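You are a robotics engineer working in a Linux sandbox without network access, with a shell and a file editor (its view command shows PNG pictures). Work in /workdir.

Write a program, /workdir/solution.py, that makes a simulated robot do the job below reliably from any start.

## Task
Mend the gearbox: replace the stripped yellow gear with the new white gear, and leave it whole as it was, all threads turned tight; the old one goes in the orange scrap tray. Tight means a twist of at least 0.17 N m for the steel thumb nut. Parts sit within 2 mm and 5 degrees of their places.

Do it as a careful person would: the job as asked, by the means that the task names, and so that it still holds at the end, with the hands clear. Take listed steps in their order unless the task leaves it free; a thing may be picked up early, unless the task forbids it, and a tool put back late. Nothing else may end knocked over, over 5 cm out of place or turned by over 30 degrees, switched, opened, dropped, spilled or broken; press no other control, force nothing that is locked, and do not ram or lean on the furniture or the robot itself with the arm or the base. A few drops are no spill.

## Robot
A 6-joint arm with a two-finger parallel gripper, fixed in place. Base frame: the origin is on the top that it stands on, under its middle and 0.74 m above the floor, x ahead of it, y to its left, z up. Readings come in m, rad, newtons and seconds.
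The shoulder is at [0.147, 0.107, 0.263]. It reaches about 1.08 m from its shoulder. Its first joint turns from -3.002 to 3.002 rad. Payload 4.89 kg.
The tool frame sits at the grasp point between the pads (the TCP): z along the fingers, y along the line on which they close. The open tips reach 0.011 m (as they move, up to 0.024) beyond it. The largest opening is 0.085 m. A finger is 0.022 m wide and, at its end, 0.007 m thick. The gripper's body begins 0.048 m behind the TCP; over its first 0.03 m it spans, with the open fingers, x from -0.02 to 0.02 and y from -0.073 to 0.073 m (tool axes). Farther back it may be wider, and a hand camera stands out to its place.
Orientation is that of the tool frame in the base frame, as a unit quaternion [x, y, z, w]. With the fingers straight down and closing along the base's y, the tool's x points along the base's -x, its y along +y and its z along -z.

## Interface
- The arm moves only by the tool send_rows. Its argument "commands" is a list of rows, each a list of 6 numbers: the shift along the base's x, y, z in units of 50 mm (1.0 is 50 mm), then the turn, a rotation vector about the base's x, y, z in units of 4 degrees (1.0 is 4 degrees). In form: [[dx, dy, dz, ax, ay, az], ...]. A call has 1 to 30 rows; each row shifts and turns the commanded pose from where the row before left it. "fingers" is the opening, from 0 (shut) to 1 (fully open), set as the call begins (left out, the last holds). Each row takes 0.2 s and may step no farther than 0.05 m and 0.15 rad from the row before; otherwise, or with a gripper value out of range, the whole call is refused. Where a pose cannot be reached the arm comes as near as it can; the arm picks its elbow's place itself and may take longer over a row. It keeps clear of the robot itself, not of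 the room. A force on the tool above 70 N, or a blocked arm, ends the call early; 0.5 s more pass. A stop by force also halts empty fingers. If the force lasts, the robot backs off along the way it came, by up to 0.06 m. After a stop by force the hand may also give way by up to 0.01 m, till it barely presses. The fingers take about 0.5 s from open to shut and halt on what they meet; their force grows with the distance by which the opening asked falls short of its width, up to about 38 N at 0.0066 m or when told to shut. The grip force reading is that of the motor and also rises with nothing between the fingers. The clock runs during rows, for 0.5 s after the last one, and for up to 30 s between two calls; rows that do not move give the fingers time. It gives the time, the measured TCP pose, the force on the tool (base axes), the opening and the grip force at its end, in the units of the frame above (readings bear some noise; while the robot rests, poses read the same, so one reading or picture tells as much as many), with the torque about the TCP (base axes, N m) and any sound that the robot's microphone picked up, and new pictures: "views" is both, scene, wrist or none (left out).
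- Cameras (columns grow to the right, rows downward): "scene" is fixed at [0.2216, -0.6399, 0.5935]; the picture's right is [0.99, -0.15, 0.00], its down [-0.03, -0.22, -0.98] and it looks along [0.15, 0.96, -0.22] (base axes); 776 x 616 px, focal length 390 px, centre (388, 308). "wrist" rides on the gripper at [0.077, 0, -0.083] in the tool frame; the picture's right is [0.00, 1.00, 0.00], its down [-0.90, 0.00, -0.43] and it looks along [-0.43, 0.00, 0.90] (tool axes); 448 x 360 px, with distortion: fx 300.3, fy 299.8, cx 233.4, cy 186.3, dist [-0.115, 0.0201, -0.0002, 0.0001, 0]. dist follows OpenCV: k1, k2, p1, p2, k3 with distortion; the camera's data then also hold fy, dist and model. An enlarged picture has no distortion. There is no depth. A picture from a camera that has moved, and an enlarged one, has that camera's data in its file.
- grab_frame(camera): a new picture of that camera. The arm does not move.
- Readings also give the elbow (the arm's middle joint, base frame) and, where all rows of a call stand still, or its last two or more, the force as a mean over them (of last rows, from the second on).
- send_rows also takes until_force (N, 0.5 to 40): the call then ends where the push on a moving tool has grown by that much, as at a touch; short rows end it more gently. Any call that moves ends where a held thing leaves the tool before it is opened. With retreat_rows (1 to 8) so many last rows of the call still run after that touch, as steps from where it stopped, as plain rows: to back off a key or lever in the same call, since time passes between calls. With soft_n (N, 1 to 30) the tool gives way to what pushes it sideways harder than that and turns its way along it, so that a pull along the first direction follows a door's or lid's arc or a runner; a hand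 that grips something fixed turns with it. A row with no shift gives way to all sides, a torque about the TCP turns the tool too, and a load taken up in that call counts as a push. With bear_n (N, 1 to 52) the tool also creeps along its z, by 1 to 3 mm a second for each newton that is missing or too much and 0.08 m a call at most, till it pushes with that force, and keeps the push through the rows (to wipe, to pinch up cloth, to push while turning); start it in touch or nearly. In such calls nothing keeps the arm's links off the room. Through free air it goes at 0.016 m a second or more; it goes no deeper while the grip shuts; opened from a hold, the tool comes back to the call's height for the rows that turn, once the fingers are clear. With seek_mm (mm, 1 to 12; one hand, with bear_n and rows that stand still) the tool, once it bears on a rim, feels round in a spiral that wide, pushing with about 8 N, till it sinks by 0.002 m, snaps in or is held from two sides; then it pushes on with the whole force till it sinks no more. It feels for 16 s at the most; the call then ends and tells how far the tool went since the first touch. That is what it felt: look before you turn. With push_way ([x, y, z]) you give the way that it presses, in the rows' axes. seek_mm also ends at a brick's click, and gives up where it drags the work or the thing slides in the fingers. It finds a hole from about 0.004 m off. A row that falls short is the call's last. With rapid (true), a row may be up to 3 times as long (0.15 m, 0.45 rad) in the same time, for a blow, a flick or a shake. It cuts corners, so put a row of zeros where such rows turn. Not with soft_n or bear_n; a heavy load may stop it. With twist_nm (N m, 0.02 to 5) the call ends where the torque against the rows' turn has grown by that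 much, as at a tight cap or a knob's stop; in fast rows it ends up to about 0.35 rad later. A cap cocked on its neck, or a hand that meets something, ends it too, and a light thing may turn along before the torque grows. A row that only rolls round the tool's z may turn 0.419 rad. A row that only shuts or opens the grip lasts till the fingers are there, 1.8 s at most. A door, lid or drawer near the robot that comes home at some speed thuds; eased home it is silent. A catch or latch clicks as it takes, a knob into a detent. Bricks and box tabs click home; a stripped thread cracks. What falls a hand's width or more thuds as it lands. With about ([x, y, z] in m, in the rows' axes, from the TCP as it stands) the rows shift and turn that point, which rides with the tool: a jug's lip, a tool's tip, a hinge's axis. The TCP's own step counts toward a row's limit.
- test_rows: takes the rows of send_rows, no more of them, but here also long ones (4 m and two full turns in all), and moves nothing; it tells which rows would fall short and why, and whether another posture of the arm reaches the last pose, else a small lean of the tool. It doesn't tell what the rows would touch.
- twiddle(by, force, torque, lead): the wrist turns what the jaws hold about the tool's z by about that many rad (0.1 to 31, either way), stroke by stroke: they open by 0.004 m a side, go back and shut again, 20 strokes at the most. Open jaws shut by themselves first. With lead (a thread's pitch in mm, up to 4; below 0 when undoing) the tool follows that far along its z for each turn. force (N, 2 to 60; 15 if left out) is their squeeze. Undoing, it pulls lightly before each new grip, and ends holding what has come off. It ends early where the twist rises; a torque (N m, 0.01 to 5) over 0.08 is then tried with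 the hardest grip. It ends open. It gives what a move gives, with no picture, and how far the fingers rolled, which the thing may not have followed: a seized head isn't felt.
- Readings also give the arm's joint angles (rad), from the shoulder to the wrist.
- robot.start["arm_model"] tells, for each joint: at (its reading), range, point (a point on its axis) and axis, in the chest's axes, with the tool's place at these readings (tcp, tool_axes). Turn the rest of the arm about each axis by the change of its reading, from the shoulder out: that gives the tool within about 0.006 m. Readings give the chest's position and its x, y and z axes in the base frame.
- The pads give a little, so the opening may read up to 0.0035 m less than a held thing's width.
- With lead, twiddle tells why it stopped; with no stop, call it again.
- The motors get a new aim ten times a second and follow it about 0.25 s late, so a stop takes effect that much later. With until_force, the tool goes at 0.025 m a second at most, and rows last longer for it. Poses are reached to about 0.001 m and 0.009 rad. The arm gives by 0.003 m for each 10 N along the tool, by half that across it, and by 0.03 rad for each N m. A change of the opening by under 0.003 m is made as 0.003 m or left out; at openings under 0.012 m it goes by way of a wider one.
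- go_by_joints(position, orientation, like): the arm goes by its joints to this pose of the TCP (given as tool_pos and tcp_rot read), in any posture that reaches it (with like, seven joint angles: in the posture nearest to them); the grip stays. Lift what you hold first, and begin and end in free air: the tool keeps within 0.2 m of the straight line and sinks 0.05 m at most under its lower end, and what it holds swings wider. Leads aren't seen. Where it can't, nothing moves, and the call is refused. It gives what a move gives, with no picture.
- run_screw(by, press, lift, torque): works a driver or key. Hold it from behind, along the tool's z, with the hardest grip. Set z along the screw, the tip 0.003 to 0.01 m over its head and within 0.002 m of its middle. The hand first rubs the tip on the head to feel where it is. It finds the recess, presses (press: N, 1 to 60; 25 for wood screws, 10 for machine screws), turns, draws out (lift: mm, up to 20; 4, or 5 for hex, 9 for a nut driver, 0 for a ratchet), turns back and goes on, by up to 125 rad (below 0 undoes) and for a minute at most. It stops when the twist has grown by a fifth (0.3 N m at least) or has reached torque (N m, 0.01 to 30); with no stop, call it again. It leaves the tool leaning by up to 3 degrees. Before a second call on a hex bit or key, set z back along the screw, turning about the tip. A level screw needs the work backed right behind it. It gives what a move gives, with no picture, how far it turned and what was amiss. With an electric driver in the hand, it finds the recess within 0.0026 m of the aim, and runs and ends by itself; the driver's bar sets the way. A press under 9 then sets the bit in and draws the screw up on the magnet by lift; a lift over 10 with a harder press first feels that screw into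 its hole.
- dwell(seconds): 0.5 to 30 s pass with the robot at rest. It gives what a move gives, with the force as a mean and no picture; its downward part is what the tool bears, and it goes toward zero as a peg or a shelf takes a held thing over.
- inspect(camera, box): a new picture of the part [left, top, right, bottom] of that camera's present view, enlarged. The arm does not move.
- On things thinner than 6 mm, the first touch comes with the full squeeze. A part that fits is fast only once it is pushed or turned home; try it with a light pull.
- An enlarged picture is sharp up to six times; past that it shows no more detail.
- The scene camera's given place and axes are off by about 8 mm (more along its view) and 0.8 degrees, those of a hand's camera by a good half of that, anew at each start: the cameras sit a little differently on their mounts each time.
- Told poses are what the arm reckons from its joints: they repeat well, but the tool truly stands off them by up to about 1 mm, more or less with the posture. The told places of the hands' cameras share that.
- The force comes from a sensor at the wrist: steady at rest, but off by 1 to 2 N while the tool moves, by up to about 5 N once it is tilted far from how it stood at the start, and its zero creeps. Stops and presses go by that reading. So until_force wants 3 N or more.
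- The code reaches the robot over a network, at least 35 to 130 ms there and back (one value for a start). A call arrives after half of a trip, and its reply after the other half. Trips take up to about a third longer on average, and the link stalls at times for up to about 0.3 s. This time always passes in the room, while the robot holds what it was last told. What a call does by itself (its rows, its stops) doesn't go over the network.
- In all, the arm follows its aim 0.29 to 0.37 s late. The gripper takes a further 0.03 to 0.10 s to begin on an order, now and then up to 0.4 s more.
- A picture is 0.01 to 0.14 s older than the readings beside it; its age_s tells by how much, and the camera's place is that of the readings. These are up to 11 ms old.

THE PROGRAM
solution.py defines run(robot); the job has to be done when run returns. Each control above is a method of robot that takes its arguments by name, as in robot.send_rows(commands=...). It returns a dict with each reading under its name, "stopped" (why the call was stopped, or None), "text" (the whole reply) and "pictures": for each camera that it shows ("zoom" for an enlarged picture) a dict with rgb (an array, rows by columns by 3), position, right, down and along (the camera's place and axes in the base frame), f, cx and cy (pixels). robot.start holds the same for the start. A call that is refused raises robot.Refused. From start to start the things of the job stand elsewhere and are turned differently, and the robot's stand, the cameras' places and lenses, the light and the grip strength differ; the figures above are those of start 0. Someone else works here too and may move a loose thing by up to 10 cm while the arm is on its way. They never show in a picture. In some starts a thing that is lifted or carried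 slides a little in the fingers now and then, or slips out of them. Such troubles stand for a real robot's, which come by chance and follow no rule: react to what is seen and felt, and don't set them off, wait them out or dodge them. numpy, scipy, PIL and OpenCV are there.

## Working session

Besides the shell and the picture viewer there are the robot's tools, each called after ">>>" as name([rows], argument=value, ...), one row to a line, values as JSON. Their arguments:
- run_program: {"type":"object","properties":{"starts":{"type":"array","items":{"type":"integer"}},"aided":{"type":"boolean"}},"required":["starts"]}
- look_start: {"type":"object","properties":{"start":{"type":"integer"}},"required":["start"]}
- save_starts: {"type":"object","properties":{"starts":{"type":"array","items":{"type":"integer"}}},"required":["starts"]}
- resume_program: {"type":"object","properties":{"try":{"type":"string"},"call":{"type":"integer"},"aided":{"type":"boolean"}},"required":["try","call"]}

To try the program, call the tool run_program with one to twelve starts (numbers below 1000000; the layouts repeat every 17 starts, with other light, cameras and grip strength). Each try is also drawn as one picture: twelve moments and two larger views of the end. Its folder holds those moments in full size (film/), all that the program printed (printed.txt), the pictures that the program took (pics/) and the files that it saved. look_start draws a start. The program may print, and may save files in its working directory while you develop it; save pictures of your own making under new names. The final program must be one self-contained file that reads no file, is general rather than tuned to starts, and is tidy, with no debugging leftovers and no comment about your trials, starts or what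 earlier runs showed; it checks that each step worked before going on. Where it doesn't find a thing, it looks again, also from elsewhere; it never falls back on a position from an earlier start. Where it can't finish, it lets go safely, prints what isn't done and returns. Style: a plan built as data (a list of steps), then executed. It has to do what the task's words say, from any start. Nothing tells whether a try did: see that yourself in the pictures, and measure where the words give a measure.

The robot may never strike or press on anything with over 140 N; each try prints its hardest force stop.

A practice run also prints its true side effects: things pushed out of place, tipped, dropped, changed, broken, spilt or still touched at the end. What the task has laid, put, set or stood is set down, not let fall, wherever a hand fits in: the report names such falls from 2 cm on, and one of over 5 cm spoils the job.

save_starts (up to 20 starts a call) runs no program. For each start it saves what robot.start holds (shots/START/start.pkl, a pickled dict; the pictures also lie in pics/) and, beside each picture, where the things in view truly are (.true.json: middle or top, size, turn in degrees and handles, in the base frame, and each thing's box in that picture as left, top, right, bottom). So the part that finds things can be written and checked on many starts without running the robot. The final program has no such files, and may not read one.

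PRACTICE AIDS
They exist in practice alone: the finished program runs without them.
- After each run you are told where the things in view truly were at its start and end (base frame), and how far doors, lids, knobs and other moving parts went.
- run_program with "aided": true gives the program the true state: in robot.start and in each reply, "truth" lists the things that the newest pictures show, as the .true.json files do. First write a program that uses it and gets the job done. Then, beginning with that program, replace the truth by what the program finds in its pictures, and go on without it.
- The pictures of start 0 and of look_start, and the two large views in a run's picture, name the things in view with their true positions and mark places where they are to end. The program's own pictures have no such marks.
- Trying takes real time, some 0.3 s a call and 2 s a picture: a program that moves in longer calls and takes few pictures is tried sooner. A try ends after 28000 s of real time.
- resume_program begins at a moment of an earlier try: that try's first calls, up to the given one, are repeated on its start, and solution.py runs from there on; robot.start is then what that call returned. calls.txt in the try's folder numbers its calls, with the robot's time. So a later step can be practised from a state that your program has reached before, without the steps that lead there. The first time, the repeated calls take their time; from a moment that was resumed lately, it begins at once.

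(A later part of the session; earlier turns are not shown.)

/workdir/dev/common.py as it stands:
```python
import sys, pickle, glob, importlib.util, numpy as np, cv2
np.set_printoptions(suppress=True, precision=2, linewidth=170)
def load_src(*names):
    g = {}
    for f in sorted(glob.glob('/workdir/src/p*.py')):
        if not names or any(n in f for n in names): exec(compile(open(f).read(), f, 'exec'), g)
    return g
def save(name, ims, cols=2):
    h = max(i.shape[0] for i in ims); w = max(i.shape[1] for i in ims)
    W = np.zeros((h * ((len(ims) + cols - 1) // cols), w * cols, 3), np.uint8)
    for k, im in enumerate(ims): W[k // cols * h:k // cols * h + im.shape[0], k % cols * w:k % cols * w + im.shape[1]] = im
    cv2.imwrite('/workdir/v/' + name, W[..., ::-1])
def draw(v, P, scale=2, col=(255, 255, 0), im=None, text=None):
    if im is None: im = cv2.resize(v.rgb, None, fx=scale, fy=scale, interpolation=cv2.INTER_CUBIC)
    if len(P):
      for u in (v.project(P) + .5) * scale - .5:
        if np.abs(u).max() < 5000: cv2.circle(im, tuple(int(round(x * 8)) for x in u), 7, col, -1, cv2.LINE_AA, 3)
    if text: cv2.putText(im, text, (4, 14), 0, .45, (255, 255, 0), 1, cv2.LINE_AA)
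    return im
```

```bash
cd /workdir && sed -n 341,660p src/p4_job.py
```

```text
        if grip.hold != square(part):
            raise Mishap(f'the {part.name} has to be laid straight first')

    def reachable(self, x, y, margin):
        """Whether the arm can work within the margin all round this point of the board."""
        for corner in product(*[((value - margin) // 30 * 30, (value + margin) // 30 * 30 + 30) for value in (x, y)]):
            if corner not in self.in_reach:
                self.in_reach[corner] = self.arm.reaches(lifted(self.over(self.bench @ level(*corner)), 30 - TRAVEL))
            if not self.in_reach[corner]:
                return False
        return True

    def landing(self, part, hold):
        """The tool's pose above a spot when it touches down there with a part, held as upright as can be."""
        tool = holding(part, hold._replace(lean=hold.lean - leftover(hold)), self.facing)
        outline = mapped(tool @ inverse(holding(part, hold, self.facing)), part.shape.edges[:, :3])
        return lifted(tool, -np.vstack([outline, mapped(tool, hand_points(part.width))])[:, 2].min())

    def free_spot(self, part, hold, gap, yaw=0.0, avoid=()):
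        """The pose nearest to its seat where a part lies on bare board with this gap round it and the fingers."""
        half = np.array([radius_of(part.shape) + (14 if leftover(hold) else 2), part.width / 2 + 16])
        bare = cv2.erode(self.board.astype(np.uint8), np.ones(2 * (half[::1 if yaw else -1] / MAP_CELL).astype(int) + 1))
        spots = [(x, y) for x, y, _ in MAP[::5, ::5][bare[::5, ::5] > 0] if abs(x) <= 280]
        footprint = [(x * half[0], y * half[1], 0) for x in np.linspace(-1, 1, 13) for y in np.linspace(-1, 1, 9)]
        tool = self.landing(part, hold)
        points = np.vstack([footprint, mapped(tool, hand_points(part.width + MARGIN))])
        obstacles = self.bodies(part) + self.arm.backdrop + [(spot, [drum(0, 0, 30, 30)]) for spot in avoid]
        if hold == square(part):
            obstacles += [(spot, other.shape.solids) for other, spot in self.kept.items() if other is not part]
        for x, y in sorted(spots, key=lambda point: apart(self.bench @ level(*point), self.housing @ part.seat)):
            spot = self.bench @ level(x, y, BOARD_TOP, yaw)
            if (clearance(mapped(spot, points), obstacles) > gap and self.reachable(x, y, gap)
                    and (not hold.lean or self.arm.reaches(spot @ tool))):
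                return spot
        return None

    def set_down(self, part, spot, leeway=5.5):
        """Lower the held part on to a spot and let go; false, and still holding it, if something lies there."""
        arm = self.arm
        tool = spot @ self.landing(part, self.hold)
        if arm.travel(lifted(tool, 10)) or not arm.feel(lifted(tool, -10), 1, 4):
            return False
        dev('touch %.1f ' % (arm.tool[2, 3] - tool[2, 3]) + part.name, self)
        if arm.tool[2, 3] > tool[2, 3] + leeway:
            return False
        arm.set_fingers(part.width + 10)
        self.loose[part] = spot
        arm.rise()
        return True

    def lay_aside(self, part):
        avoid, yaws = [], (0.0, np.pi / 2, -np.pi / 2)
        for _ in range(6):
            spots = (self.free_spot(part, self.hold, gap, yaw, avoid) for yaw in yaws for gap in GAPS)
            spot = next((spot for spot in spots if spot is not None), None)
            if spot is None:
                self.kept = {}
            elif self.set_down(part, spot, 5.5 + 2 * len(avoid)):
                return
            else:
                avoid.append(spot)
        raise Stuck(f'there is no room on the board for the {part.name}')

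    # ---- shafts and threads

    def stud_under(self, part, place):
        """The nut's seat if this part is a nut that stands on a stud."""
        seats = [nut for nut in (FIRST_NUT, SECOND_NUT) if apart(self.housing @ nut.seat, place) < 4]
        return seats[0] if part.threaded and seats and place[2, 3] > 70 else None

    def grip_nut(self, stud, height):
        """Bring the open fingers round a nut whose underside is at this height on the stud."""
        self.come_over(stud)
        self.close_in(self.housing @ level(stud.seat[0, 3], 0, height) @ holding(stud, square(stud), self.facing))

    def unscrew(self, part, stud, height):
        for _ in range(6):
            self.grip_nut(stud, height)
            reason = self.arm.twiddle(by=-15, force=30, lead=-PITCH)
            dev('undo', self)
            if self.arm.reading['finger_force'] > 5 and abs(self.arm.opening - part.width) < 3:
                return
            height = min(height + PITCH * 15 / (2 * np.pi), part.entry - 3)
            self.note_loose(part, self.housing @ level(stud.seat[0, 3], 0, height))
        raise Mishap(f'the {part.name} did not come off ({reason})')

    def screw_tight(self, part, height):
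        """Turn a nut that rests on its stud, with its underside at this height, till a fresh grip finds it tight."""
        for _ in range(8):
            reason = self.arm.twiddle(by=15, force=20, lead=PITCH, torque=TIGHT)
            rolled = float(self.arm.reading['fingers rolled'])
            dev('do up', self)
            if 'twist' in reason and rolled < 1.5:
                return
            height = max(height - PITCH * rolled / (2 * np.pi), part.seat[2, 3])
            self.loose[part] = self.housing @ level(part.seat[0, 3], 0, height)
            self.grip_nut(part, height)
        raise Mishap(f'the {part.name} did not come tight')

    def slide_on(self, part, tool):
        """Slide the held part down its shaft, to where the tool has this pose; true if it got there."""
        arm = self.arm
        depth = part.entry - part.seat[2, 3]
        arm.move(lifted(tool, depth + 6), 10.0)
        goal = lifted(tool, 6.5) if part.threaded else tool
        for push in range(5):
            if push:
                arm.wiggle(0.5 + 0.4 * push)
            ahead = lifted(arm.aim, goal[2, 3] - arm.aim[2, 3])
            mouth = lifted(ahead, depth - 6)
            if arm.aim[2, 3] < mouth[2, 3] + 1 or part.threaded or not arm.feel(mouth, 1, 6 + push):
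                arm.feel(lifted(ahead, -4), 1 if depth < 20 else 2, 6 + push)
            dev('push %d %.1f ' % (push, arm.tool[2, 3] - goal[2, 3]) + part.name, self)
            if arm.tool[2, 3] < goal[2, 3] + 1.2:
                return bool(arm.reading['stopped'])
        return False

    def put_on(self, part):
        """Put the held part on its seat and let go of it, or for a nut, rest it on its stud; true if that worked."""
        arm = self.arm
        for _ in range(3):
            self.come_over(part)
            held = self.in_hand()
            if held is None or tilt_of(DOWN @ held) > 0.045 or abs(held[0, 3]) > 7:
                return False
            twist = 0.0 if part.threaded else wrapped(yaw_of(DOWN @ held) + self.facing, part.shape.period)
            tool = self.housing @ part.seat @ level(yaw=self.facing - twist) @ DOWN @ pose(-held[:3, 3])
            if self.slide_on(part, tool):
                return True
            arm.rise(step=10.0)
        return False

    # ---- the steps of the plan

    def find_gearbox(self):
        arm = self.arm
        scene = View(self.robot.start['pictures']['scene'], np.eye(4))
        patches = [np.median(scene.on_level(pixels, BOARD_TOP), axis=0)
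                   for pixels in blobs(tints(scene.image)['green'], 800)[:3]]
        points = [point for point in patches if 300 < np.linalg.norm(point[:2]) < 900]
        points += list(polar(550, np.radians([0, -45, -90, -135, 45, 90, 135]), BOARD_TOP, 0)[:, :3])
        arm.set_fingers(FULL_OPENING)
        for point in points:
            if not arm.swing(arm.gaze(point, 460, np.arctan2(point[1], point[0]), 0.3)):
                continue
            view = arm.look()
            self.housing = spot_gearbox(view)
            if self.housing is not None:
                dev('gearbox', self, view, GEARBOX, self.housing, 0)
                self.facing = 0.0 if abs(wrapped(yaw_of(self.housing) - azimuth(self.housing))) < np.pi / 2 else np.pi
                return
        raise Stuck('the gearbox is not to be seen')

    def learn_camera(self):
        arm = self.arm
        arm.move(lifted(self.over(self.housing), arm.aim[2, 3] - TRAVEL))
        views = []
        for turn, lean, height in ((0, 0.45, 170), (0, -0.35, 155), (-1.5, 0, 150), (1.5, 0, 150), (0, 0, 150)):
            arm.move(level(*self.housing[:2, 3], height, self.yaw + turn) @ pose(turn=(0, lean, 0)) @ DOWN)
            views.append(arm.look())
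        mount, housing = calibrate(views, self.housing)
        for view in views:
            dev('calibrate', self, view, GEARBOX, housing, view.agreement(GEARBOX, housing))
        if min(view.agreement(GEARBOX, housing) for view in views) < 0.6:
            self.find_gearbox()
            raise Mishap('the views of the gearbox did not agree')
        arm.mount, self.housing, self.bench = mount, housing, housing

    def survey_board(self):
        plain, specks, patch = np.zeros(MAP.shape[:2], bool), np.zeros(MAP.shape[:2], bool), np.ones((3, 3))
        for _, view in self.overviews():
            colours = view.plan(self.bench, BOARD_TOP, MAP_CELLS, MAP_CELL)
            seen = view.shows(mapped(self.bench, MAP.reshape(-1, 3))).reshape(plain.shape)
            seen, light = cv2.erode(seen.astype(np.uint8), np.ones((7, 7))) > 0, colours.sum(2)
            if self.green is None:
                self.green = np.median(chroma(colours)[seen & (np.abs(MAP) < (140, 110, np.inf)).all(2)], axis=0)
            plain |= seen & (np.linalg.norm(chroma(colours) - self.green, axis=2) < 0.03)
            specks |= seen & (cv2.morphologyEx(light, cv2.MORPH_GRADIENT, patch) > 0.3 * light)
            if self.tray is None:
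                self.tray = spot_tray(view)
        self.board = (cv2.morphologyEx(plain.astype(np.uint8), cv2.MORPH_CLOSE, patch) > 0) & ~specks
        corners = MAP[tuple(blobs(self.board, 1)[0].T[::-1])]
        (x, y, _), (half_x, half_y, _) = (corners.max(0) + corners.min(0)) / 2, np.ptp(corners, axis=0) / 2
        self.ground = [(self.bench, [block(x, y, 0, BOARD_TOP, half_x, half_y), block(0, 0, -10, 0, 1000, 1000)])]
        easel = self.bench @ pose((0, y + half_y + 12, 0), (-0.3, 0, 0))        # the leaflet leans back
        self.arm.backdrop = [(easel, [block(0, 200, 0, 310, 500, 200)])]
        dev('board', self)
        if self.tray is None:
            self.find_tray()

    def plan_spots(self):
        self.arm.travel(self.over(self.housing))
        for gap in GAPS:
            self.kept = {}
            for part in sorted(STACK, key=lambda part: -radius_of(part.shape)):
                spot = self.free_spot(part, square(part), gap)
                if spot is not None:
                    self.kept[part] = spot
            dev('gap %d: ' % gap + str({part.name[:5]: (inverse(self.bench) @ spot)[:2, 3].round().tolist() for part, spot in self.kept.items()}), self)
            if len(self.kept) == len(STACK):
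                return
        raise Stuck('there is too little room on the board for the parts')

    def remove(self, part):
        self.take(part)
        self.lay_aside(part)
        place = self.examine(part, self.loose[part], 8)
        if place is None:
            raise Mishap(f'the {part.name} does not lie where it was put')
        self.loose[part] = place
        self.kept.pop(part, None)

    def in_tray(self, place):
        self.find_tray()
        return place is not None and apart(place, self.tray) < 40

    def scrap(self, part):
        if part in self.loose and self.in_tray(self.locate(part)):
            return
        self.take(part)
        self.find_tray()
        yaw = yaw_of(self.housing) + wrapped(yaw_of(self.tray) - yaw_of(self.housing), np.pi / 2)
        floor = level(*self.tray[:2, 3], TRAY_FLOOR, yaw)
        spots = (floor @ pose((x, 0, abs(lean) * part.width / 2), (0, lean, 0))
                 for lean in (0, 0.15, -0.15, 0.3, -0.3) for x in (0, 18, -18))
        tool = lifted(self.landing(part, self.hold), -10)
        spot = next((spot for spot in spots if self.arm.reaches(spot @ tool)), floor)
        if not self.set_down(part, spot):
            raise Mishap('something is in the way in the tray')
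        if not self.in_tray(self.examine(part, level(*spot[:2, 3], TRAY_FLOOR, yaw), 10)):
            raise Mishap(f'the {part.name} does not lie in the tray')

    def install(self, part):
        arm = self.arm
        self.take(part)
        if not self.put_on(part):
            raise Mishap(f'the {part.name} did not go on')
        if part.threaded:
            arm.held = None
            self.loose[part] = lifted(self.housing @ part.seat, 6.5)
            self.screw_tight(part, part.seat[2, 3] + 6.5)
        arm.set_fingers(part.width + 12)
        self.loose[part] = self.housing @ part.seat
        self.come_over(part)
        if not self.sits(part):
            raise Mishap(f'the {part.name} is not seated')
        self.note_seated(part)

    def withdraw(self):
        self.arm.rise(260)
        self.arm.set_fingers(FULL_OPENING)

    # ---- when a step goes wrong

    def recover(self, part):
        """Get the hand empty and clear, ready for another go."""
        arm = self.arm
        if arm.held:
            self.lay_aside(arm.held)
        elif part is not None:
            if self.place_of(part) is None:
                self.loose[part] = level(*arm.aim[:2, 3], BOARD_TOP, yaw_of(self.housing))
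            if arm.reading['finger_force'] > 5:
                arm.set_fingers(max(part.width, arm.opening) + TIGHT_MARGIN)
        arm.rise()

    def let_go(self):
        """Put down whatever is in the hand, if need be where it is, and draw back."""
        arm = self.arm
        with suppress(Mishap, Stuck):
            self.recover(None)
        if arm.held:
            with suppress(Mishap):
                arm.feel(lifted(arm.aim, -arm.aim[2, 3]), 2, 5)
        arm.set_fingers(arm.opening + 10)
        arm.rise(260)

    def carry_out(self, action, part):
        for attempt in range(ATTEMPTS):
            try:
                if attempt:
                    self.recover(part)
                return action(self) if part is None else action(self, part)
            except Mishap as mishap:
                print(f'{mishap}; trying again')
                dev('mishap', self)
        raise Stuck('it kept going wrong')


def make_plan():
    """The steps in their order: what each is called, what does it, and the part that it is about."""
    plan = [('find the gearbox', Job.find_gearbox, None),
            ('measure the wrist camera on it', Job.learn_camera, None),
            ('map the board and find the scrap tray', Job.survey_board, None),
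            (f'find the {WHITE.name}', Job.look_for, WHITE),
            ('choose where to lay the parts', Job.plan_spots, None)]
    plan += [(f'take the {part.name} off', Job.remove, part) for part in reversed(STACK)]
    plan += [(f'put the {YELLOW.name} in the scrap tray', Job.scrap, YELLOW)]
    plan += [(f'put the {part.name} on', Job.install, part) for part in (WHITE, *STACK)]
    return plan + [('draw the hand back', Job.withdraw, None)]


def run(robot):
    job, plan = Job(robot), make_plan()
    for index, (name, action, part) in enumerate(plan):
        try:
            dev('step ' + name, job)
            job.carry_out(action, part)
        except Exception as trouble:
            dev('gave up', job)
            print(f'Gave up: {trouble}. Not done: ' + '; '.join(step[0] for step in plan[index:]))
            with suppress(Mishap, robot.Refused):
                job.let_go()
            return
    print('The gearbox is mended.')
```

```bash
cd /workdir && cat dev/x_inject.py; cat dev/build.py; cat dev/story.py; ls runs; ls runs/023* | head -30
```

```text
_follow, _slide = Arm.follow, Job.slide_on
_st = {'drops': {}}
_init = Job.__init__
def init(self, robot):
    _init(self, robot); _st['job'] = self
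    _st['rng'] = np.random.default_rng(int(abs(robot.start['tool_pos'][0]) * 1e4) + int(np.asarray(robot.start['pictures']['wrist']['rgb']).sum()))
def follow(self, poses, **options):
    rng, job = _st['rng'], _st['job']
    if self.held and not options and apart(poses[-1], self.aim) > 40 and _st['drops'].get(self.held.name, 0) < 1 and rng.random() < P_DROP:
        local = np.array([(inverse(job.housing) @ p)[:2, 3] for p in poses[:-1]])
        zone = np.flatnonzero((np.abs(local) < (112, 58)).all(1))
        k = int(rng.choice(zone)) if len(zone) and rng.random() < P_ZONE else int(rng.integers(0, len(poses) - 1)); part = self.held
        _st['drops'][part.name] = 1
        if k: _follow(self, poses[:k])
        with open('log.txt', 'a') as f: f.write('INJECT drop %s at %s\n' % (part.name, local[k].round()))
        self.held = None
        _follow(self, poses[k:k + 3], fingers=(part.width + 4) / 85)
        _follow(self, [self.aim] * 3, fingers=0)
        self.held = part; self.check_hold(); return False
    return _follow(self, poses, **options)
def slide_on(self, part, tool):
    rng = _st['rng']
    if rng.random() < P_OFF:
        a = rng.random() * 6.283; d = 0.7 + 0.8 * rng.random(); tool = level(d * np.cos(a), d * np.sin(a)) @ tool
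        with open('log.txt', 'a') as f: f.write('INJECT offset %.1f %.1f\n' % (d * np.cos(a), d * np.sin(a)))
    return _slide(self, part, tool)
Arm.follow, Job.slide_on, Job.__init__ = follow, slide_on, init
P_DROP, P_ZONE, P_OFF = 0.22, 0.75, 0.25
import sys, glob, re
src = ''.join(open(f).read() for f in sorted(glob.glob('/workdir/src/p*.py')))
if len(sys.argv) > 1 and sys.argv[1] == 'final':
    src = re.sub(r'^ *for view in views:\n *dev\(.*\n', '', src, flags=re.M)
    src = re.sub(r'^ *dev\(.*\n', '', src, flags=re.M)
else:
    src += open('/workdir/dev/devhook.py').read()
    for extra in sys.argv[1:]: src += '\n' + open(extra).read()
src = re.sub(r'\n{4,}', '\n\n\n', src)
open('/workdir/solution.py', 'w').write(src)
compile(src, 'solution.py', 'exec'); print(src.count('\n'), 'lines')
import sys,glob,re
pat=sys.argv[1]; W=int(sys.argv[2]) if len(sys.argv)>2 else 200
for f in sorted(glob.glob(f'/workdir/runs/{pat}*/log.txt')):
    txt=open(f).read(); print('==',f.split('/')[-2][9:],'MENDED' if 'is mended' in txt else 'FAILED')
    for blk in re.split(r'\n *[\d.]+ step ',txt)[1:]:
        name=blk.split('\n')[0]; ev=[]
        for l in blk.split('\n'):
            if 'INJECT' in l: ev.append('D' if 'drop' in l else 'o')
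            elif ' study ' in l:
                m=re.search(r'#(\d+) s=(\S+) .* tilt (\S+) guess',l); ev.append('S%s:%s/%d'%(m.group(1),m.group(2)[1:],float(m.group(3))))
            elif ' grip [' in l:
                m=re.search(r'grip \[(.*)\] opening (\d+) room (\S+)',l); h=[float(x) for x in m.group(1).split()]
                if h[1] or float(m.group(3))<3: ev.append('g(%d,%s)'%(h[1]*57.3,m.group(3)))
            elif re.search(r' push [1-4]',l): ev.append('w')
            elif 'PRINT' in l and 'mended' not in l:
                for k,w in (('slipped','slip'),('straight first','str'),('had no room','DRAG'),('met some','MET'),('missed','MISS'),('does not lie','NOTLIE'),('could not reach','REACH'),('would touch','BACK'),('was stopped','STOP'),('did not go on','NOGO'),('not seated','NOTSEAT')):
                    if k in l: ev.append(w); break
                else: ev.append('<'+l[6:60]+'>')
        s=re.sub(r'D slip','D',' '.join(ev))
        if s not in ('','D','o','o w','o w w'): print('  ',re.sub(r' the| thumb| gear','',name)[:16],':',s[:W])
002_start10
004_start0
005_start0
006_start0
007_start0
008_start1
008_start15
008_start27
008_start4
008_start5
008_start7
009_start0
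009_start12
009_start3
009_start6
009_start8
009_start9
010_start0
010_start10
010_start4
011_start10
012_start10
013_start10
014_start10
014_start5
015_start10
015_start5
016_start0
016_start10
016_start5
017_start101
017_start102
017_start103
017_start104
017_start105
017_start106
017_start107
017_start108
017_start109
017_start110
017_start111
017_start112
018_start113
018_start114
018_start115
018_start116
018_start117
018_start118
018_start127
018_start129
019_start130
019_start131
019_start132
019_start133
019_start134
019_start135
019_start136
019_start137
019_start138
019_start139
019_start140
019_start146
020_start134
020_start146
021_start201
021_start202
021_start203
021_start204
021_start205
021_start206
021_start207
021_start208
021_start209
021_start214
022_start10
023_start220
023_start221
023_start222
023_start223
023_start224
023_start225
023_start231
023_start248
runs/023_start220:
board.pkl
board.png
calls.txt
film
film.png
log.txt
mishap023.png
mishap040.png
mishap056.png
mishap072.png
mishap083.png
mishap104.png
mishap121.png
mishap131.png
mishap164.png
mishap177.png
mishap210.png
mishap212.png
mishap240.png
pics
printed.txt
solution.py
v001.pkl
v002.pkl
v003.pkl
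v004.pkl
v005.pkl
v006.pkl
v007.pkl
```

```bash
cd /workdir && python dev/story.py 023 400; for s in 224 225; do echo == $s; grep -n "INJECT drop\|step put the yellow" runs/023_start$s/log.txt; awk '/step put the yellow/,/step put the white/' runs/023_start$s/log.txt | cut -c1-220 | head -40; done
```

```text
== 220 MENDED
   take first nut o : slip S39:.97/43 g(12,4.7) slip S55:.85/50 g(24,5.4) slip S71:.58/90 g(60,2.8) str
   take aluminium o : D S99:.82/15
   take black off : D S120:.60/146 g(131,4.3) str
   put yellow in sc : D S147:.61/135 S163:.65/135 g(119,5.0) str
   put white on : D S193:.94/11 o w
   put steel on : slip D S228:.87/13
   put blue cover o : w
   put first nut on : D S256:.89/0
== 221 MENDED
   take second nut  : D S33:.05/15 S34:.83/0
   take first nut o : D S59:.74/179 g(155,3.1) str S76:.37/90 S77:.09/111 S78:.18/91 S79:.23/53 S80:.04/94 S81:.00/148 S82:.55/90 g(60,8.0) str
   put steel on : D S135:.60/14
== 222 FAILED
   take black off : D S54:.01/13 S55:0.00/92 S56:.00/178 S57:.00/179 S58:.65/146 g(119,8.0) str
   put white on : D S89:.00/101 S90:.35/58 S91:.90/10
   put blue cover o : o w w w
   put first nut on : D S134:.08/57 S135:.00/155 S136:.03/86 S137:.00/118 S138:.08/47 S139:.00/74 S140:.00/1 S141:0.00/130 S154:.00/15 S155:.00/96 S156:.00/94 S157:.00/103 S158:.00/25 S159:.00/137 S160:.00/81 S161:.00/12 <Gave up: the first thumb nut is not to be seen. Not do>
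== 223 MENDED
   take second nut  : D S33:.11/78 S34:.76/179 g(167,2.0) str S51:.60/89 g(60,8.0) str
   put yellow in sc : D S95:.65/128 S111:.60/128 g(119,8.0) str
== 224 FAILED
   put steel on : D S88:.61/14
   put blue cover o : D g(0,-4.1) DRAG g(0,-4.6) DRAG g(0,-4.1) DRAG g(0,-3.9) DRAG g(0,-2.2) DRAG g(0,-2.3) DRAG g(0,-2.2) DRAG g(0,-2.3) DRAG g(0,-2.6) DRAG <Gave up: it kept going wrong. Not done: put the blue c>
== 225 MENDED
   find white : S16:.00/126 S17:.00/8 S18:0.00/124 S19:.00/172 S20:.89/15
   put first nut on : D S105:.81/144 g(143,3.9) str S122:.29/119 S123:.68/90 g(60,7.5) str
== 231 FAILED
   take red disc of : D S27:.00/51 S28:.00/81 S29:.00/87 S30:.00/1 S31:.00/89 S32:.00/34 S33:.00/87 S46:.00/74 S47:.00/77 S48:.00/20 S49:.00/89 S50:.00/56 S51:.00/13 <Gave up: the red disc is not to be seen. Not done: tak>
== 248 FAILED
   take first nut o : D S39:.00/155 S40:.00/15 S41:.19/154 S42:.43/49 g(-24,6.9) MISS S58:.00/68 S59:.56/96 g(96,3.2) MISS S75:.00/130 S76:.00/87 S77:.00/50 S78:.00/94 S79:.70/79 g(48,8.0) MISS S95:.16/147 S96:.51/82 g(48,8.0) MISS S112:.17/96 S113:.63/83 g(72,8.0) MISS S129:.00/150 S130:.00/100 S131:.68/97 g(-84,6.1) MISS S147:.00/153 S148:.00/147 S149:.66/84 g(60,3.1) MISS S165:.00/12 S166:.06/152 S167:.69/96 g(-84,3
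== 224
24:INJECT drop red disc at [27. -0.]
46:INJECT drop second thumb nut at [ 107. -124.]
96: 749.6 step put the yellow gear in the scrap tray
102:INJECT drop yellow gear at [-230.   60.]
146:INJECT drop steel gear at [84. 43.]
178:INJECT drop blue cover at [-10.  -8.]
 749.6 step put the yellow gear in the scrap tray
 752.5 housing #45 s=0.71 at [545.0 95.4 0.5] yaw 0.0 tilt 0.0
 754.4 examine yellow gear #46 s=0.65 at [534.1 95.4 41.5] yaw -0.4 tilt 0.0
 754.4 grip [0. 0. 2.] opening 61 room inf tcp [533.8 95.0 137.0] yaw 0.3 lean [0.11 0.34] F [0.3 0.1 -0.2] M [-0.03 0.00 -0.02] w 55.8 ff 0  
 765.1 gripped yellow gear tcp [533.9 95.4 63.6] yaw 0.0 lean [-0.00 0.00] F [-0.3 0.2 0.1] M [-0.05 -0.07 -0.01] w 47.3 ff 40  
 773.6 tray #47 s=0.97 at [305.6 165.0 0.0] yaw 179.7 tilt 0.0
INJECT drop yellow gear at [-230.   60.]
PRINT the yellow gear slipped out of the fingers; trying again
 779.0 mishap tcp [305.6 164.9 136.5] yaw -0.3 lean [-0.00 -0.11] F [-0.2 -0.2 0.0] M [0.03 -0.07 0.01] w 0.0 ff 33  
        truth stripped yellow gear [0.317, 0.15, 0.021] 0.0 0
 785.7 examine yellow gear #49 s=0.09 at [314.4 154.9 8.0] yaw -0.6 tilt 0.0
 788.9 housing #50 s=0.75 at [545.2 95.6 0.5] yaw -0.0 tilt 0.0
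 790.8 examine yellow gear #51 s=0.00 at [533.4 95.4 41.5] yaw -1.6 tilt 0.0
 796.6 spots yellow gear #52 s=0.00 at [318.8 149.4 8.0] yaw 0.0 tilt 0.0
 796.6 examine yellow gear #53 s=0.74 at [319.0 150.0 8.0] yaw -0.3 tilt 0.0
 800.7 examine yellow gear #54 s=0.00 at [319.8 150.1 8.0] yaw -0.4 tilt 0.0
 805.1 tray #55 s=0.97 at [305.6 164.9 0.0] yaw 179.9 tilt 0.0
 805.1 step put the white gear on
== 225
46:INJECT drop second thumb nut at [ 109. -126.]
94:INJECT drop black gear at [-113.  -96.]
108: 910.9 step put the yellow gear in the scrap tray
114:INJECT drop yellow gear at [-240.   69.]
172:INJECT drop first thumb nut at [-60.   0.]
 910.9 step put the yellow gear in the scrap tray
 913.3 housing #57 s=0.72 at [544.6 94.9 -0.0] yaw -0.1 tilt 0.0
 915.0 examine yellow gear #58 s=0.62 at [533.5 95.1 41.0] yaw -0.5 tilt 0.0
 915.0 grip [0. 0. 2.] opening 61 room inf tcp [533.8 94.5 136.8] yaw 0.1 lean [0.00 -0.23] F [0.0 0.0 -0.8] M [0.01 0.00 -0.01] w 55.5 ff 0  
 925.2 gripped yellow gear tcp [533.9 94.8 63.5] yaw 0.1 lean [0.00 -0.23] F [0.2 0.2 -0.4] M [-0.01 0.03 -0.01] w 47.1 ff 39  
 933.4 tray #59 s=0.96 at [304.9 164.7 0.0] yaw 179.9 tilt 0.0
INJECT drop yellow gear at [-240.   69.]
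PRINT the yellow gear slipped out of the fingers; trying again
 938.5 mishap tcp [305.6 164.6 136.9] yaw -0.1 lean [-0.00 0.00] F [0.4 0.2 -0.5] M [-0.03 0.05 0.00] w 0.0 ff 32  
        truth new white gear [0.865, 0.122, 0.015] 55.0 15 | stripped yellow gear [0.307, 0.163, 0.021] 1.0 0
 944.4 examine yellow gear #61 s=0.70 at [308.3 163.8 8.0] yaw 0.4 tilt 0.0
 950.1 tray #62 s=0.96 at [304.9 164.6 0.0] yaw -0.1 tilt 0.0
 950.1 step put the white gear on
```

```bash
cd /workdir && cat dev/devhook.py; cat dev/show.py; cat dev/fake.py; cat dev/sub.py
```

```text
import pickle
_n = [0]
_log = []
def _f(a, k=1): return '[' + ' '.join('%.*f' % (k, x) for x in a) + ']'
def _pack(view):
    state = {k: v for k, v in vars(view).items() if k not in ('image', 'flow', 'bodies', 'rgb')}
    state['png'] = cv2.imencode('.png', view.rgb)[1]
    state['bodies'] = [(p, [tuple(s) for s in ss]) for p, ss in view.bodies]
    return state
def _truth(job, word=None, rep=None):
    rep = rep or job.robot.grab_frame(camera='wrist')
    return [(t['name'], t.get('centre'), t.get('yaw'), t.get('tilt')) for t in rep.get('truth') or [] if word is None or word in t['name']]
def _word(name): return {'first': 'nut', 'second': 'nut', 'steel': 'steel output', 'blue': 'cover', 'red': 'disc'}.get(name.split()[0], name.split()[0])
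def dev(tag, job, view=None, shape=None, place=None, score=None, guess=None):
    arm = job.arm; r = arm.reading; T = arm.tool @ DOWN
    line = '%6.1f %s' % (r['clock'], tag)
    if tag == 'gave up':
        import traceback
        line += traceback.format_exc()[-600:]
    if view is not None:
        _n[0] += 1
        views = view if isinstance(view, list) else [view]
        line += ' #%d s=%.2f at %s yaw %.1f tilt %.1f' % (_n[0], score, _f(place[:3, 3]), np.degrees(yaw_of(place)), np.degrees(tilt_of(place)))
        if 'hand' in tag: line += ' rel ' + _f((inverse(arm.tool) @ place)[:3, 3], 2) + _f(np.degrees((inverse(T) @ place)[:2, 2]))
        if 'calib' in tag: line += ' mount ' + _f(view.mount[:3, 3]) + _f(np.degrees(turn_between(np.eye(4), view.mount)), 2)
        truth = None
        if 'study' in tag:
            truth = _truth(job, _word(tag[6:])); line += ' guess %s truth %s' % (_f(guess[:3, 3], 0), [t[1:] for t in truth])
        pickle.dump(dict(view=_pack(views[0]), more=[_pack(v) for v in views[1:]], guess=guess, truth=truth, tag=tag, edges=shape.edges, place=place, score=score, tool=arm.tool, housing=job.housing, bench=job.bench, tray=job.tray, seated=[p.name for p in job.seated], loose={p.name: v for p, v in job.loose.items()}), open('v%03d.pkl' % _n[0], 'wb'))
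    elif not tag.startswith('step'):
        line += ' tcp %s yaw %.1f lean %s F %s M %s w %.1f ff %.0f %s' % (_f(T[:3, 3]), np.degrees(yaw_of(T)), _f(np.degrees(T[:2, 2]), 2), _f(r['force']), _f(r['moment'], 2), arm.opening, r['finger_force'], (r['stopped'] or '')[:70])
        line += ' ' + ' '.join(x for x in r['text'].split('\n') if any(k in x for k in ('rolled', 'strokes', 'sound', 'heard')))
    with open('log.txt', 'a') as f: f.write(line + '\n')
    if tag == 'board': cv2.imwrite('board.png', job.board[::-1].astype(np.uint8) * 255); pickle.dump(dict(board=job.board, green=job.green, mount=arm.mount, bench=job.bench, ground=[(p, [tuple(s) for s in ss]) for p, ss in job.ground + arm.backdrop]), open('board.pkl', 'wb'))
    if tag == 'mishap':
        _n[0] += 1
        rep = job.robot.grab_frame(camera='wrist')
        cv2.imwrite('mishap%03d.png' % _n[0], rep['pictures']['wrist']['rgb'][..., ::-1])
        with open('log.txt', 'a') as f: f.write('        truth ' + ' | '.join('%s %s %s %s' % t for t in _truth(job, None, rep) if t[3] or any(w in t[0] for w in _now)) + '\n')
    if tag.startswith('step'): _now[:] = [_word(p.name) for p in (WHITE, YELLOW, *STACK) if p.name in tag]
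_now = []
_print = print
def print(*a):
    with open('log.txt', 'a') as f: f.write('PRINT ' + ' '.join(map(str, a))[:150] + '\n')
    if 'again' not in a[0]: _print(a[0][:110])
import sys; sys.path.insert(0,'/workdir/dev')
from common import *
g=load_src(); globals().update({k:v for k,v in g.items() if k not in ('save','draw')})
def V(run,n):
    d=pickle.load(open(f'/workdir/runs/{run}/v{n:03d}.pkl','rb')); s=d['view']
    v=View.__new__(View); v.__dict__.update({k:x for k,x in s.items() if k not in('png','bodies')})
    v.rgb=cv2.imdecode(s['png'],1); v.bodies=[(p,[Solid(*x) for x in ss]) for p,ss in s['bodies']]
    v.image=cv2.GaussianBlur(v.rgb.astype(np.float32),(0,0),0.6); v.flow=edge_flow(v.rgb.astype(np.float32)); v.sharp=True
    return v,d
if __name__=='__main__':
    ims=[]
    for a in sys.argv[3:]:
        run,n=a.split(':')
        if n.startswith('m'):
            im=cv2.imread(f'/workdir/runs/{run}/mishap{int(n[1:]):03d}.png')[...,::-1].copy(); cv2.putText(im,a,(4,14),0,.45,(255,255,0),1,cv2.LINE_AA); ims.append(im); continue
        v,d=V(run,int(n)); sc=448/v.rgb.shape[1]
        ims.append(draw(v,mapped(d['place'],d['edges'][::2,:3]),sc,text='%s %s %.2f'%(a,d['tag'],d['score'])))
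    save(sys.argv[1],ims,int(sys.argv[2]))
import sys,time; sys.path.insert(0,'/workdir/dev')
from show import *
P={p.name:p for p in (WHITE,YELLOW,*STACK)}
Part.__repr__=lambda s:s.name
g['dev']=lambda *a,**k:None
class R:
    start=pickle.load(open('/workdir/shots/0/start.pkl','rb'))
    n=0
    def test_rows(self,commands): assert len(commands)<=30; R.n+=1; return ''
def unpack(s):
    v=View.__new__(View); v.__dict__.update({k:x for k,x in s.items() if k not in('png','bodies')})
    v.rgb=cv2.imdecode(s['png'],1); v.bodies=[(p,[Solid(*x) for x in ss]) for p,ss in s['bodies']]
    v.image=cv2.GaussianBlur(v.rgb.astype(np.float32),(0,0),0.6); v.flow=edge_flow(v.rgb.astype(np.float32)); v.sharp=True
    return v
def J(run,n):
    v,d=V(run,n); j=Job(R()); j.housing=d['housing']; j.bench=d.get('bench',d['housing']); j.tray=d.get('tray')
    j.seated=[P[x] for x in d['seated']]; j.loose={P[k]:x for k,x in d['loose'].items()}
    b=pickle.load(open(f'/workdir/runs/{run}/board.pkl','rb')); j.board=b['board']; j.green=b['green']; j.arm.mount=b['mount']
    G=[(p,[Solid(*x) for x in ss]) for p,ss in b['ground']]; j.ground=G[:1]; j.arm.backdrop=G[1:]
    j.arm.aim=d['tool']; j.arm.reading=dict(j.arm.reading); j.arm.reading['joint angles']=[0]*6+[wrapped(azimuth(d['tool'])-hand_yaw(d['tool']))]
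    d['views']=[v]+[unpack(s) for s in d.get('more',[])]
    return j,v,d
def sub(path, old, new):
    path = '/workdir/src/' + {'0': 'p0_head.py', '1': 'p1_shapes.py', '2': 'p2_vision.py', '3': 'p3_arm.py', '4': 'p4_job.py'}[str(path)]
    s = open(path).read(); assert s.count(old) == 1, (path, old, s.count(old)); open(path, 'w').write(s.replace(old, new))
```

```bash
cd /workdir && sed -n 178,215p runs/023_start224/log.txt | cut -c1-230; ls runs/023_start224/mishap*
```

```text
INJECT drop blue cover at [-10.  -8.]
PRINT the blue cover slipped out of the fingers; trying again
1107.4 mishap tcp [534.1 95.6 136.5] yaw -0.0 lean [0.23 0.11] F [0.2 0.1 -0.3] M [-0.01 0.00 0.00] w 0.0 ff 28  
        truth blue gear cover [0.529, 0.033, 0.012] -2.0 180
1111.3 examine blue cover #96 s=0.00 at [541.8 103.6 8.0] yaw 5.6 tilt 0.0
1113.2 housing #97 s=0.72 at [545.1 95.7 0.5] yaw 0.1 tilt 0.0
1115.1 examine blue cover #98 s=0.00 at [545.3 92.3 78.5] yaw 170.8 tilt 0.0
1119.6 spots blue cover #99 s=0.00 at [529.9 33.1 8.0] yaw -2.9 tilt 0.0
1119.6 examine blue cover #100 s=1.00 at [529.8 33.0 8.0] yaw -1.9 tilt 0.0
1125.0 examine blue cover #101 s=0.98 at [530.3 33.3 8.0] yaw -2.0 tilt 0.0
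1125.0 grip [10.  0.  2.] opening 44 room -4.1 tcp [540.3 33.0 136.7] yaw -1.9 lean [-0.00 0.00] F [0.0 0.6 0.1] M [-0.08 -0.01 -0.02] w 36.0 ff 0  
1140.4 dragged tcp [530.5 31.6 39.6] yaw 0.1 lean [0.00 -0.34] F [0.5 0.3 0.2] M [-0.03 0.03 -0.02] w 0.0 ff 32 stopped in row 4: the force on the tool changed by as much as was aske 
PRINT the fingers had no room round the blue cover; trying again
1142.8 mishap tcp [530.5 31.7 137.0] yaw 0.1 lean [-0.11 -0.34] F [-0.3 0.4 -0.5] M [-0.07 -0.07 -0.03] w 0.0 ff 33  
        truth blue gear cover [0.53, 0.033, 0.012] -2.0 180
1146.8 examine blue cover #103 s=0.00 at [529.4 3.6 8.0] yaw 178.1 tilt 0.0
1149.3 housing #104 s=0.72 at [545.0 95.6 0.5] yaw 0.1 tilt 0.0
1151.1 examine blue cover #105 s=0.00 at [541.5 93.6 78.5] yaw -8.9 tilt 0.0
1156.1 spots blue cover #106 s=0.00 at [530.3 33.4 8.0] yaw -2.9 tilt 0.0
1156.1 examine blue cover #107 s=0.99 at [529.9 33.1 8.0] yaw -2.0 tilt 0.0
1161.2 examine blue cover #108 s=0.98 at [530.2 33.7 8.0] yaw -2.0 tilt 0.0
1161.2 grip [10.  0.  2.] opening 44 room -4.6 tcp [539.8 32.7 137.1] yaw -2.2 lean [-0.11 0.12] F [0.5 0.4 0.1] M [-0.05 0.05 -0.02] w 36.0 ff 0  
1176.7 dragged tcp [530.5 33.0 39.9] yaw 0.1 lean [0.00 -0.11] F [0.3 -0.4 0.8] M [-0.02 0.02 -0.03] w 0.0 ff 32 stopped in row 4: the force on the tool changed by as much as was aske 
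PRINT the fingers had no room round the blue cover; trying again
1179.2 mishap tcp [530.4 33.5 136.3] yaw 0.1 lean [-0.11 -0.11] F [0.0 0.2 -0.6] M [-0.04 -0.03 -0.02] w 0.0 ff 32  
        truth blue gear cover [0.53, 0.033, 0.012] -2.0 180
1183.2 examine blue cover #110 s=0.00 at [529.2 3.4 8.0] yaw 178.1 tilt 0.0
1185.5 housing #111 s=0.73 at [545.2 95.7 0.5] yaw 0.1 tilt 0.0
1187.4 examine blue cover #112 s=0.00 at [542.4 92.5 78.5] yaw -8.9 tilt 0.0
1192.3 spots blue cover #113 s=0.00 at [530.2 33.8 8.0] yaw -2.9 tilt 0.0
1192.3 examine blue cover #114 s=0.99 at [530.1 32.9 8.0] yaw -2.0 tilt 0.0
1197.8 examine blue cover #115 s=0.98 at [530.4 33.3 8.0] yaw -2.0 tilt 0.0
1197.8 grip [10.  0.  2.] opening 44 room -4.1 tcp [539.5 32.7 136.9] yaw -1.8 lean [0.23 -0.12] F [0.2 0.1 0.0] M [-0.01 -0.01 -0.02] w 36.0 ff 0  
1213.3 dragged tcp [530.6 30.2 39.8] yaw 0.2 lean [0.12 -0.34] F [0.0 -0.4 1.5] M [-0.11 -0.09 -0.05] w 0.0 ff 32 stopped in row 4: the force on the tool changed by as much as was aske 
PRINT the fingers had no room round the blue cover; trying again
1215.8 mishap tcp [530.2 31.0 136.9] yaw 0.2 lean [0.12 -0.34] F [0.3 0.3 -0.5] M [-0.04 0.03 -0.04] w 0.0 ff 32  
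        truth blue gear cover [0.53, 0.033, 0.012] -2.0 180
1219.9 examine blue cover #117 s=0.00 at [529.1 3.1 8.0] yaw 178.1 tilt 0.0
runs/023_start224/mishap014.png
runs/023_start224/mishap024.png
runs/023_start224/mishap048.png
runs/023_start224/mishap072.png
runs/023_start224/mishap095.png
runs/023_start224/mishap102.png
runs/023_start224/mishap109.png
runs/023_start224/mishap116.png
runs/023_start224/mishap123.png
runs/023_start224/mishap130.png
runs/023_start224/mishap137.png
runs/023_start224/mishap144.png
runs/023_start224/mishap151.png
runs/023_start224/mishap158.png
```

```bash
cd /workdir && sed -n 18,70p runs/023_start231/log.txt | cut -c1-200
```

```text
  57.5 examine red disc #10 s=0.84 at [94.6 -514.2 87.6] yaw -89.3 tilt 0.0
  57.5 grip [0.  0.  2.5] opening 48 room inf tcp [95.6 -514.5 138.0] yaw -90.0 lean [0.00 -0.16] F [-0.5 0.3 0.6] M [-0.04 -0.05 -0.02] w 85.1 ff 0  
  66.5 gripped red disc tcp [95.4 -514.4 113.0] yaw -89.8 lean [0.00 -0.16] F [-0.9 -0.6 0.1] M [0.09 -0.11 0.00] w 33.9 ff 46  
INJECT drop red disc at [91. 28.]
PRINT the red disc slipped out of the fingers; trying again
  73.5 mishap tcp [137.4 -622.9 137.1] yaw -89.8 lean [-0.24 0.08] F [-0.3 0.1 0.2] M [-0.02 -0.03 -0.01] w 0.0 ff 37  
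        truth red output disc [-0.083, -1.164, 0.017] 45.0 90
  82.5 examine red disc #12 s=0.00 at [142.9 -617.0 8.0] yaw -76.0 tilt 0.0
  88.3 housing #13 s=0.76 at [94.9 -495.4 0.6] yaw -89.6 tilt 0.0
  90.1 examine red disc #14 s=0.00 at [94.5 -513.0 87.6] yaw -89.7 tilt 0.0
  94.4 spots red disc #15 s=0.00 at [97.9 -561.4 8.0] yaw 0.0 tilt 0.0
  94.4 examine red disc #16 s=0.00 at [88.0 -559.6 8.0] yaw 21.6 tilt 0.0
  94.4 examine red disc #17 s=0.00 at [88.0 -559.6 8.0] yaw 21.6 tilt 0.0
  97.4 spots red disc #18 s=0.00 at [103.5 -545.7 8.0] yaw 0.0 tilt 0.0
  97.4 examine red disc #19 s=0.00 at [104.1 -537.6 8.0] yaw -14.4 tilt 0.0
  97.4 examine red disc #20 s=0.00 at [103.1 -603.6 8.0] yaw 16.7 tilt 0.0
 101.1 spots red disc #21 s=0.00 at [86.6 -676.9 80.0] yaw 0.0 tilt 0.0
 101.1 examine red disc #22 s=0.00 at [87.2 -688.1 8.0] yaw 0.7 tilt 0.0
 101.1 examine red disc #23 s=0.00 at [84.0 -674.1 8.0] yaw 4.8 tilt 0.0
 105.2 spots red disc #24 s=0.00 at [173.2 -236.9 80.0] yaw 0.0 tilt 0.0
 105.2 examine red disc #25 s=0.05 at [204.9 -210.7 8.0] yaw -10.9 tilt 0.0
 105.2 examine red disc #26 s=0.00 at [103.1 -479.8 8.0] yaw -10.8 tilt 0.0
 116.9 study red disc #27 s=0.00 at [150.3 -590.0 33.2] yaw -63.2 tilt 51.8 guess [138 -623 8] truth [([-0.083, -1.164, 0.017], 45.0, 90)]
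 142.5 study red disc #28 s=0.00 at [116.8 -557.5 29.0] yaw 81.9 tilt 81.9 guess [98 -561 8] truth [([-0.083, -1.164, 0.017], 45.0, 90)]
 160.1 study red disc #29 s=0.00 at [90.9 -457.2 68.5] yaw -16.8 tilt 87.4 guess [95 -495 66] truth [([-0.083, -1.164, 0.017], 45.0, 90)]
 176.9 study red disc #30 s=0.00 at [97.9 -460.4 47.0] yaw -100.3 tilt 1.4 guess [95 -445 66] truth [([-0.083, -1.164, 0.017], 45.0, 90)]
 194.8 study red disc #31 s=0.00 at [64.1 -532.1 30.9] yaw -91.1 tilt 89.8 guess [95 -545 66] truth [([-0.083, -1.164, 0.017], 45.0, 90)]
 213.1 study red disc #32 s=0.00 at [51.9 -668.0 87.6] yaw 16.8 tilt 34.4 guess [87 -677 80] truth [([-0.083, -1.164, 0.017], 45.0, 90)]
 233.1 study red disc #33 s=0.00 at [183.1 -228.1 66.5] yaw 7.0 tilt 87.6 guess [173 -237 80] truth [([-0.083, -1.164, 0.017], 45.0, 90)]
 239.8 spots red disc #34 s=0.00 at [93.1 -435.4 80.0] yaw 0.0 tilt 0.0
 239.8 examine red disc #35 s=0.00 at [93.2 -461.6 8.0] yaw 1.8 tilt 0.0
 239.8 examine red disc #36 s=0.00 at [93.0 -587.4 8.0] yaw 18.0 tilt 0.0
 241.6 spots red disc #37 s=0.00 at [92.7 -435.3 80.0] yaw 0.0 tilt 0.0
 241.6 examine red disc #38 s=0.00 at [93.2 -461.7 8.0] yaw 0.0 tilt 0.0
 241.6 examine red disc #39 s=0.00 at [105.9 -587.3 8.0] yaw 7.2 tilt 0.0
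 243.4 spots red disc #40 s=0.00 at [221.0 -878.5 45.0] yaw 0.0 tilt 0.0
 243.4 examine red disc #41 s=0.00 at [251.6 -979.5 8.0] yaw 8.5 tilt 0.0
 243.4 examine red disc #42 s=0.00 at [93.5 -588.1 8.0] yaw 14.4 tilt 0.0
 245.3 spots red disc #43 s=0.00 at [95.2 -472.1 8.0] yaw 0.0 tilt 0.0
 245.3 examine red disc #44 s=0.00 at [93.4 -462.5 8.0] yaw -16.2 tilt 0.0
 245.3 examine red disc #45 s=0.00 at [93.3 -461.6 8.0] yaw -12.6 tilt 0.0
 254.3 study red disc #46 s=0.00 at [114.1 -575.0 21.0] yaw -118.9 tilt 74.5 guess [138 -623 8] truth [([-0.083, -1.164, 0.017], 45.0, 90)]
 283.1 study red disc #47 s=0.00 at [107.2 -472.7 60.0] yaw 33.8 tilt 77.3 guess [93 -435 80] truth [([-0.083, -1.164, 0.017], 45.0, 90)]
 306.9 study red disc #48 s=0.00 at [109.6 -494.5 30.8] yaw -91.7 tilt 20.4 guess [95 -495 66] truth [([-0.083, -1.164, 0.017], 45.0, 90)]
 328.5 study red disc #49 s=0.00 at [65.9 -461.1 127.8] yaw -99.2 tilt 89.4 guess [95 -545 66] truth [([-0.083, -1.164, 0.017], 45.0, 90)]
 349.3 study red disc #50 s=0.00 at [188.0 -867.9 22.8] yaw -11.0 tilt 56.7 guess [221 -878 45] truth [([-0.083, -1.164, 0.017], 45.0, 90)]
 371.8 study red disc #51 s=0.00 at [115.7 -507.3 9.3] yaw 1.6 tilt 13.2 guess [95 -472 8] truth [([-0.083, -1.164, 0.017], 45.0, 90)]
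 371.8 gave up
    ~~~~~~~~~~~~~^^^^^^^^^^^^^^
  File "solution.py", line 1429, in carry_out
    return action(self) if part is None else action(self, part)
                                             ~~~~~~^^^^^^^^^^^^
  File "solution.py", line 1351, in remove
```

```bash
cd /workdir && awk '$2>1100 && $2<1128 || NR<4' runs/023_start224/calls.txt | cut -c1-150 | head -30; head -5 runs/023_start224/calls.txt | cut -c1-200; grep -h "dragged" runs/0*/log.txt | cut -c1-170 | grep -v "stopped in row 4" | head; grep -l dragged runs/0*/log.txt
```

```text
1 1.7 s send_rows
2 3.3 s send_rows
3 4.9 s go_by_joints
442 1102.5 s send_rows
443 1104.3 s send_rows
444 1105.7 s send_rows
445 1107.4 s send_rows
446 1107.5 s grab_frame
447 1109.3 s send_rows
448 1109.9 s test_rows
449 1111.3 s send_rows
450 1111.5 s inspect
451 1113.2 s send_rows
452 1113.3 s grab_frame
453 1115.1 s send_rows
454 1115.3 s inspect
455 1118.0 s send_rows
456 1119.6 s send_rows
457 1119.8 s grab_frame
458 1121.8 s inspect
459 1122.8 s test_rows
460 1125.0 s send_rows
461 1125.1 s inspect
462 1126.1 s test_rows
1 1.7 s send_rows
2 3.3 s send_rows
3 4.9 s go_by_joints
4 5.0 s grab_frame
5 9.4 s send_rows
1607.6 dragged tcp [481.1 180.6 52.4] yaw 0.2 lean [-0.23 0.11] F [-0.5 -0.5 -0.3] M [0.07 -0.13 0.00] w 0.0 ff 31  
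1838.8 dragged tcp [453.9 165.1 51.8] yaw -0.0 lean [0.11 0.11] F [-0.4 0.7 1.0] M [-0.11 -0.10 0.01] w 0.0 ff 24  
2059.5 dragged tcp [464.2 176.3 51.9] yaw 0.0 lean [-0.23 0.23] F [-0.4 0.9 0.1] M [-0.14 -0.11 0.01] w 0.0 ff 32  
2345.6 dragged tcp [479.1 181.5 51.8] yaw -0.3 lean [0.11 -0.11] F [-0.4 -0.3 0.0] M [0.04 -0.10 0.02] w 0.0 ff 29  
2495.4 dragged tcp [479.3 180.5 52.1] yaw -0.0 lean [-0.11 -0.11] F [-0.3 0.1 0.1] M [-0.02 -0.08 0.00] w 0.0 ff 32  
2730.1 dragged tcp [486.2 177.9 47.1] yaw -0.1 lean [0.23 0.11] F [-0.5 0.5 0.5] M [-0.08 -0.13 0.00] w 0.0 ff 29  
2769.0 dragged tcp [486.0 177.6 47.3] yaw 0.1 lean [0.11 0.00] F [-1.6 0.0 0.0] M [-0.01 -0.27 0.01] w 0.0 ff 31  
3113.8 dragged tcp [746.3 -116.5 29.5] yaw 0.1 lean [-0.11 0.11] F [-0.1 -0.3 -0.2] M [0.06 0.01 0.04] w 0.0 ff 0  
1418.4 dragged tcp [135.2 -500.0 98.2] yaw -89.0 lean [-0.16 -0.16] F [-0.9 0.3 -1.0] M [-0.07 -0.09 0.02] w 0.0 ff 37  
1967.9 dragged tcp [189.7 -516.2 48.0] yaw -89.1 lean [-0.08 0.24] F [-0.7 -0.4 -1.1] M [0.04 -0.10 0.00] w 0.0 ff 37  
runs/019_start133/log.txt
runs/019_start137/log.txt
runs/019_start146/log.txt
runs/023_start224/log.txt
```

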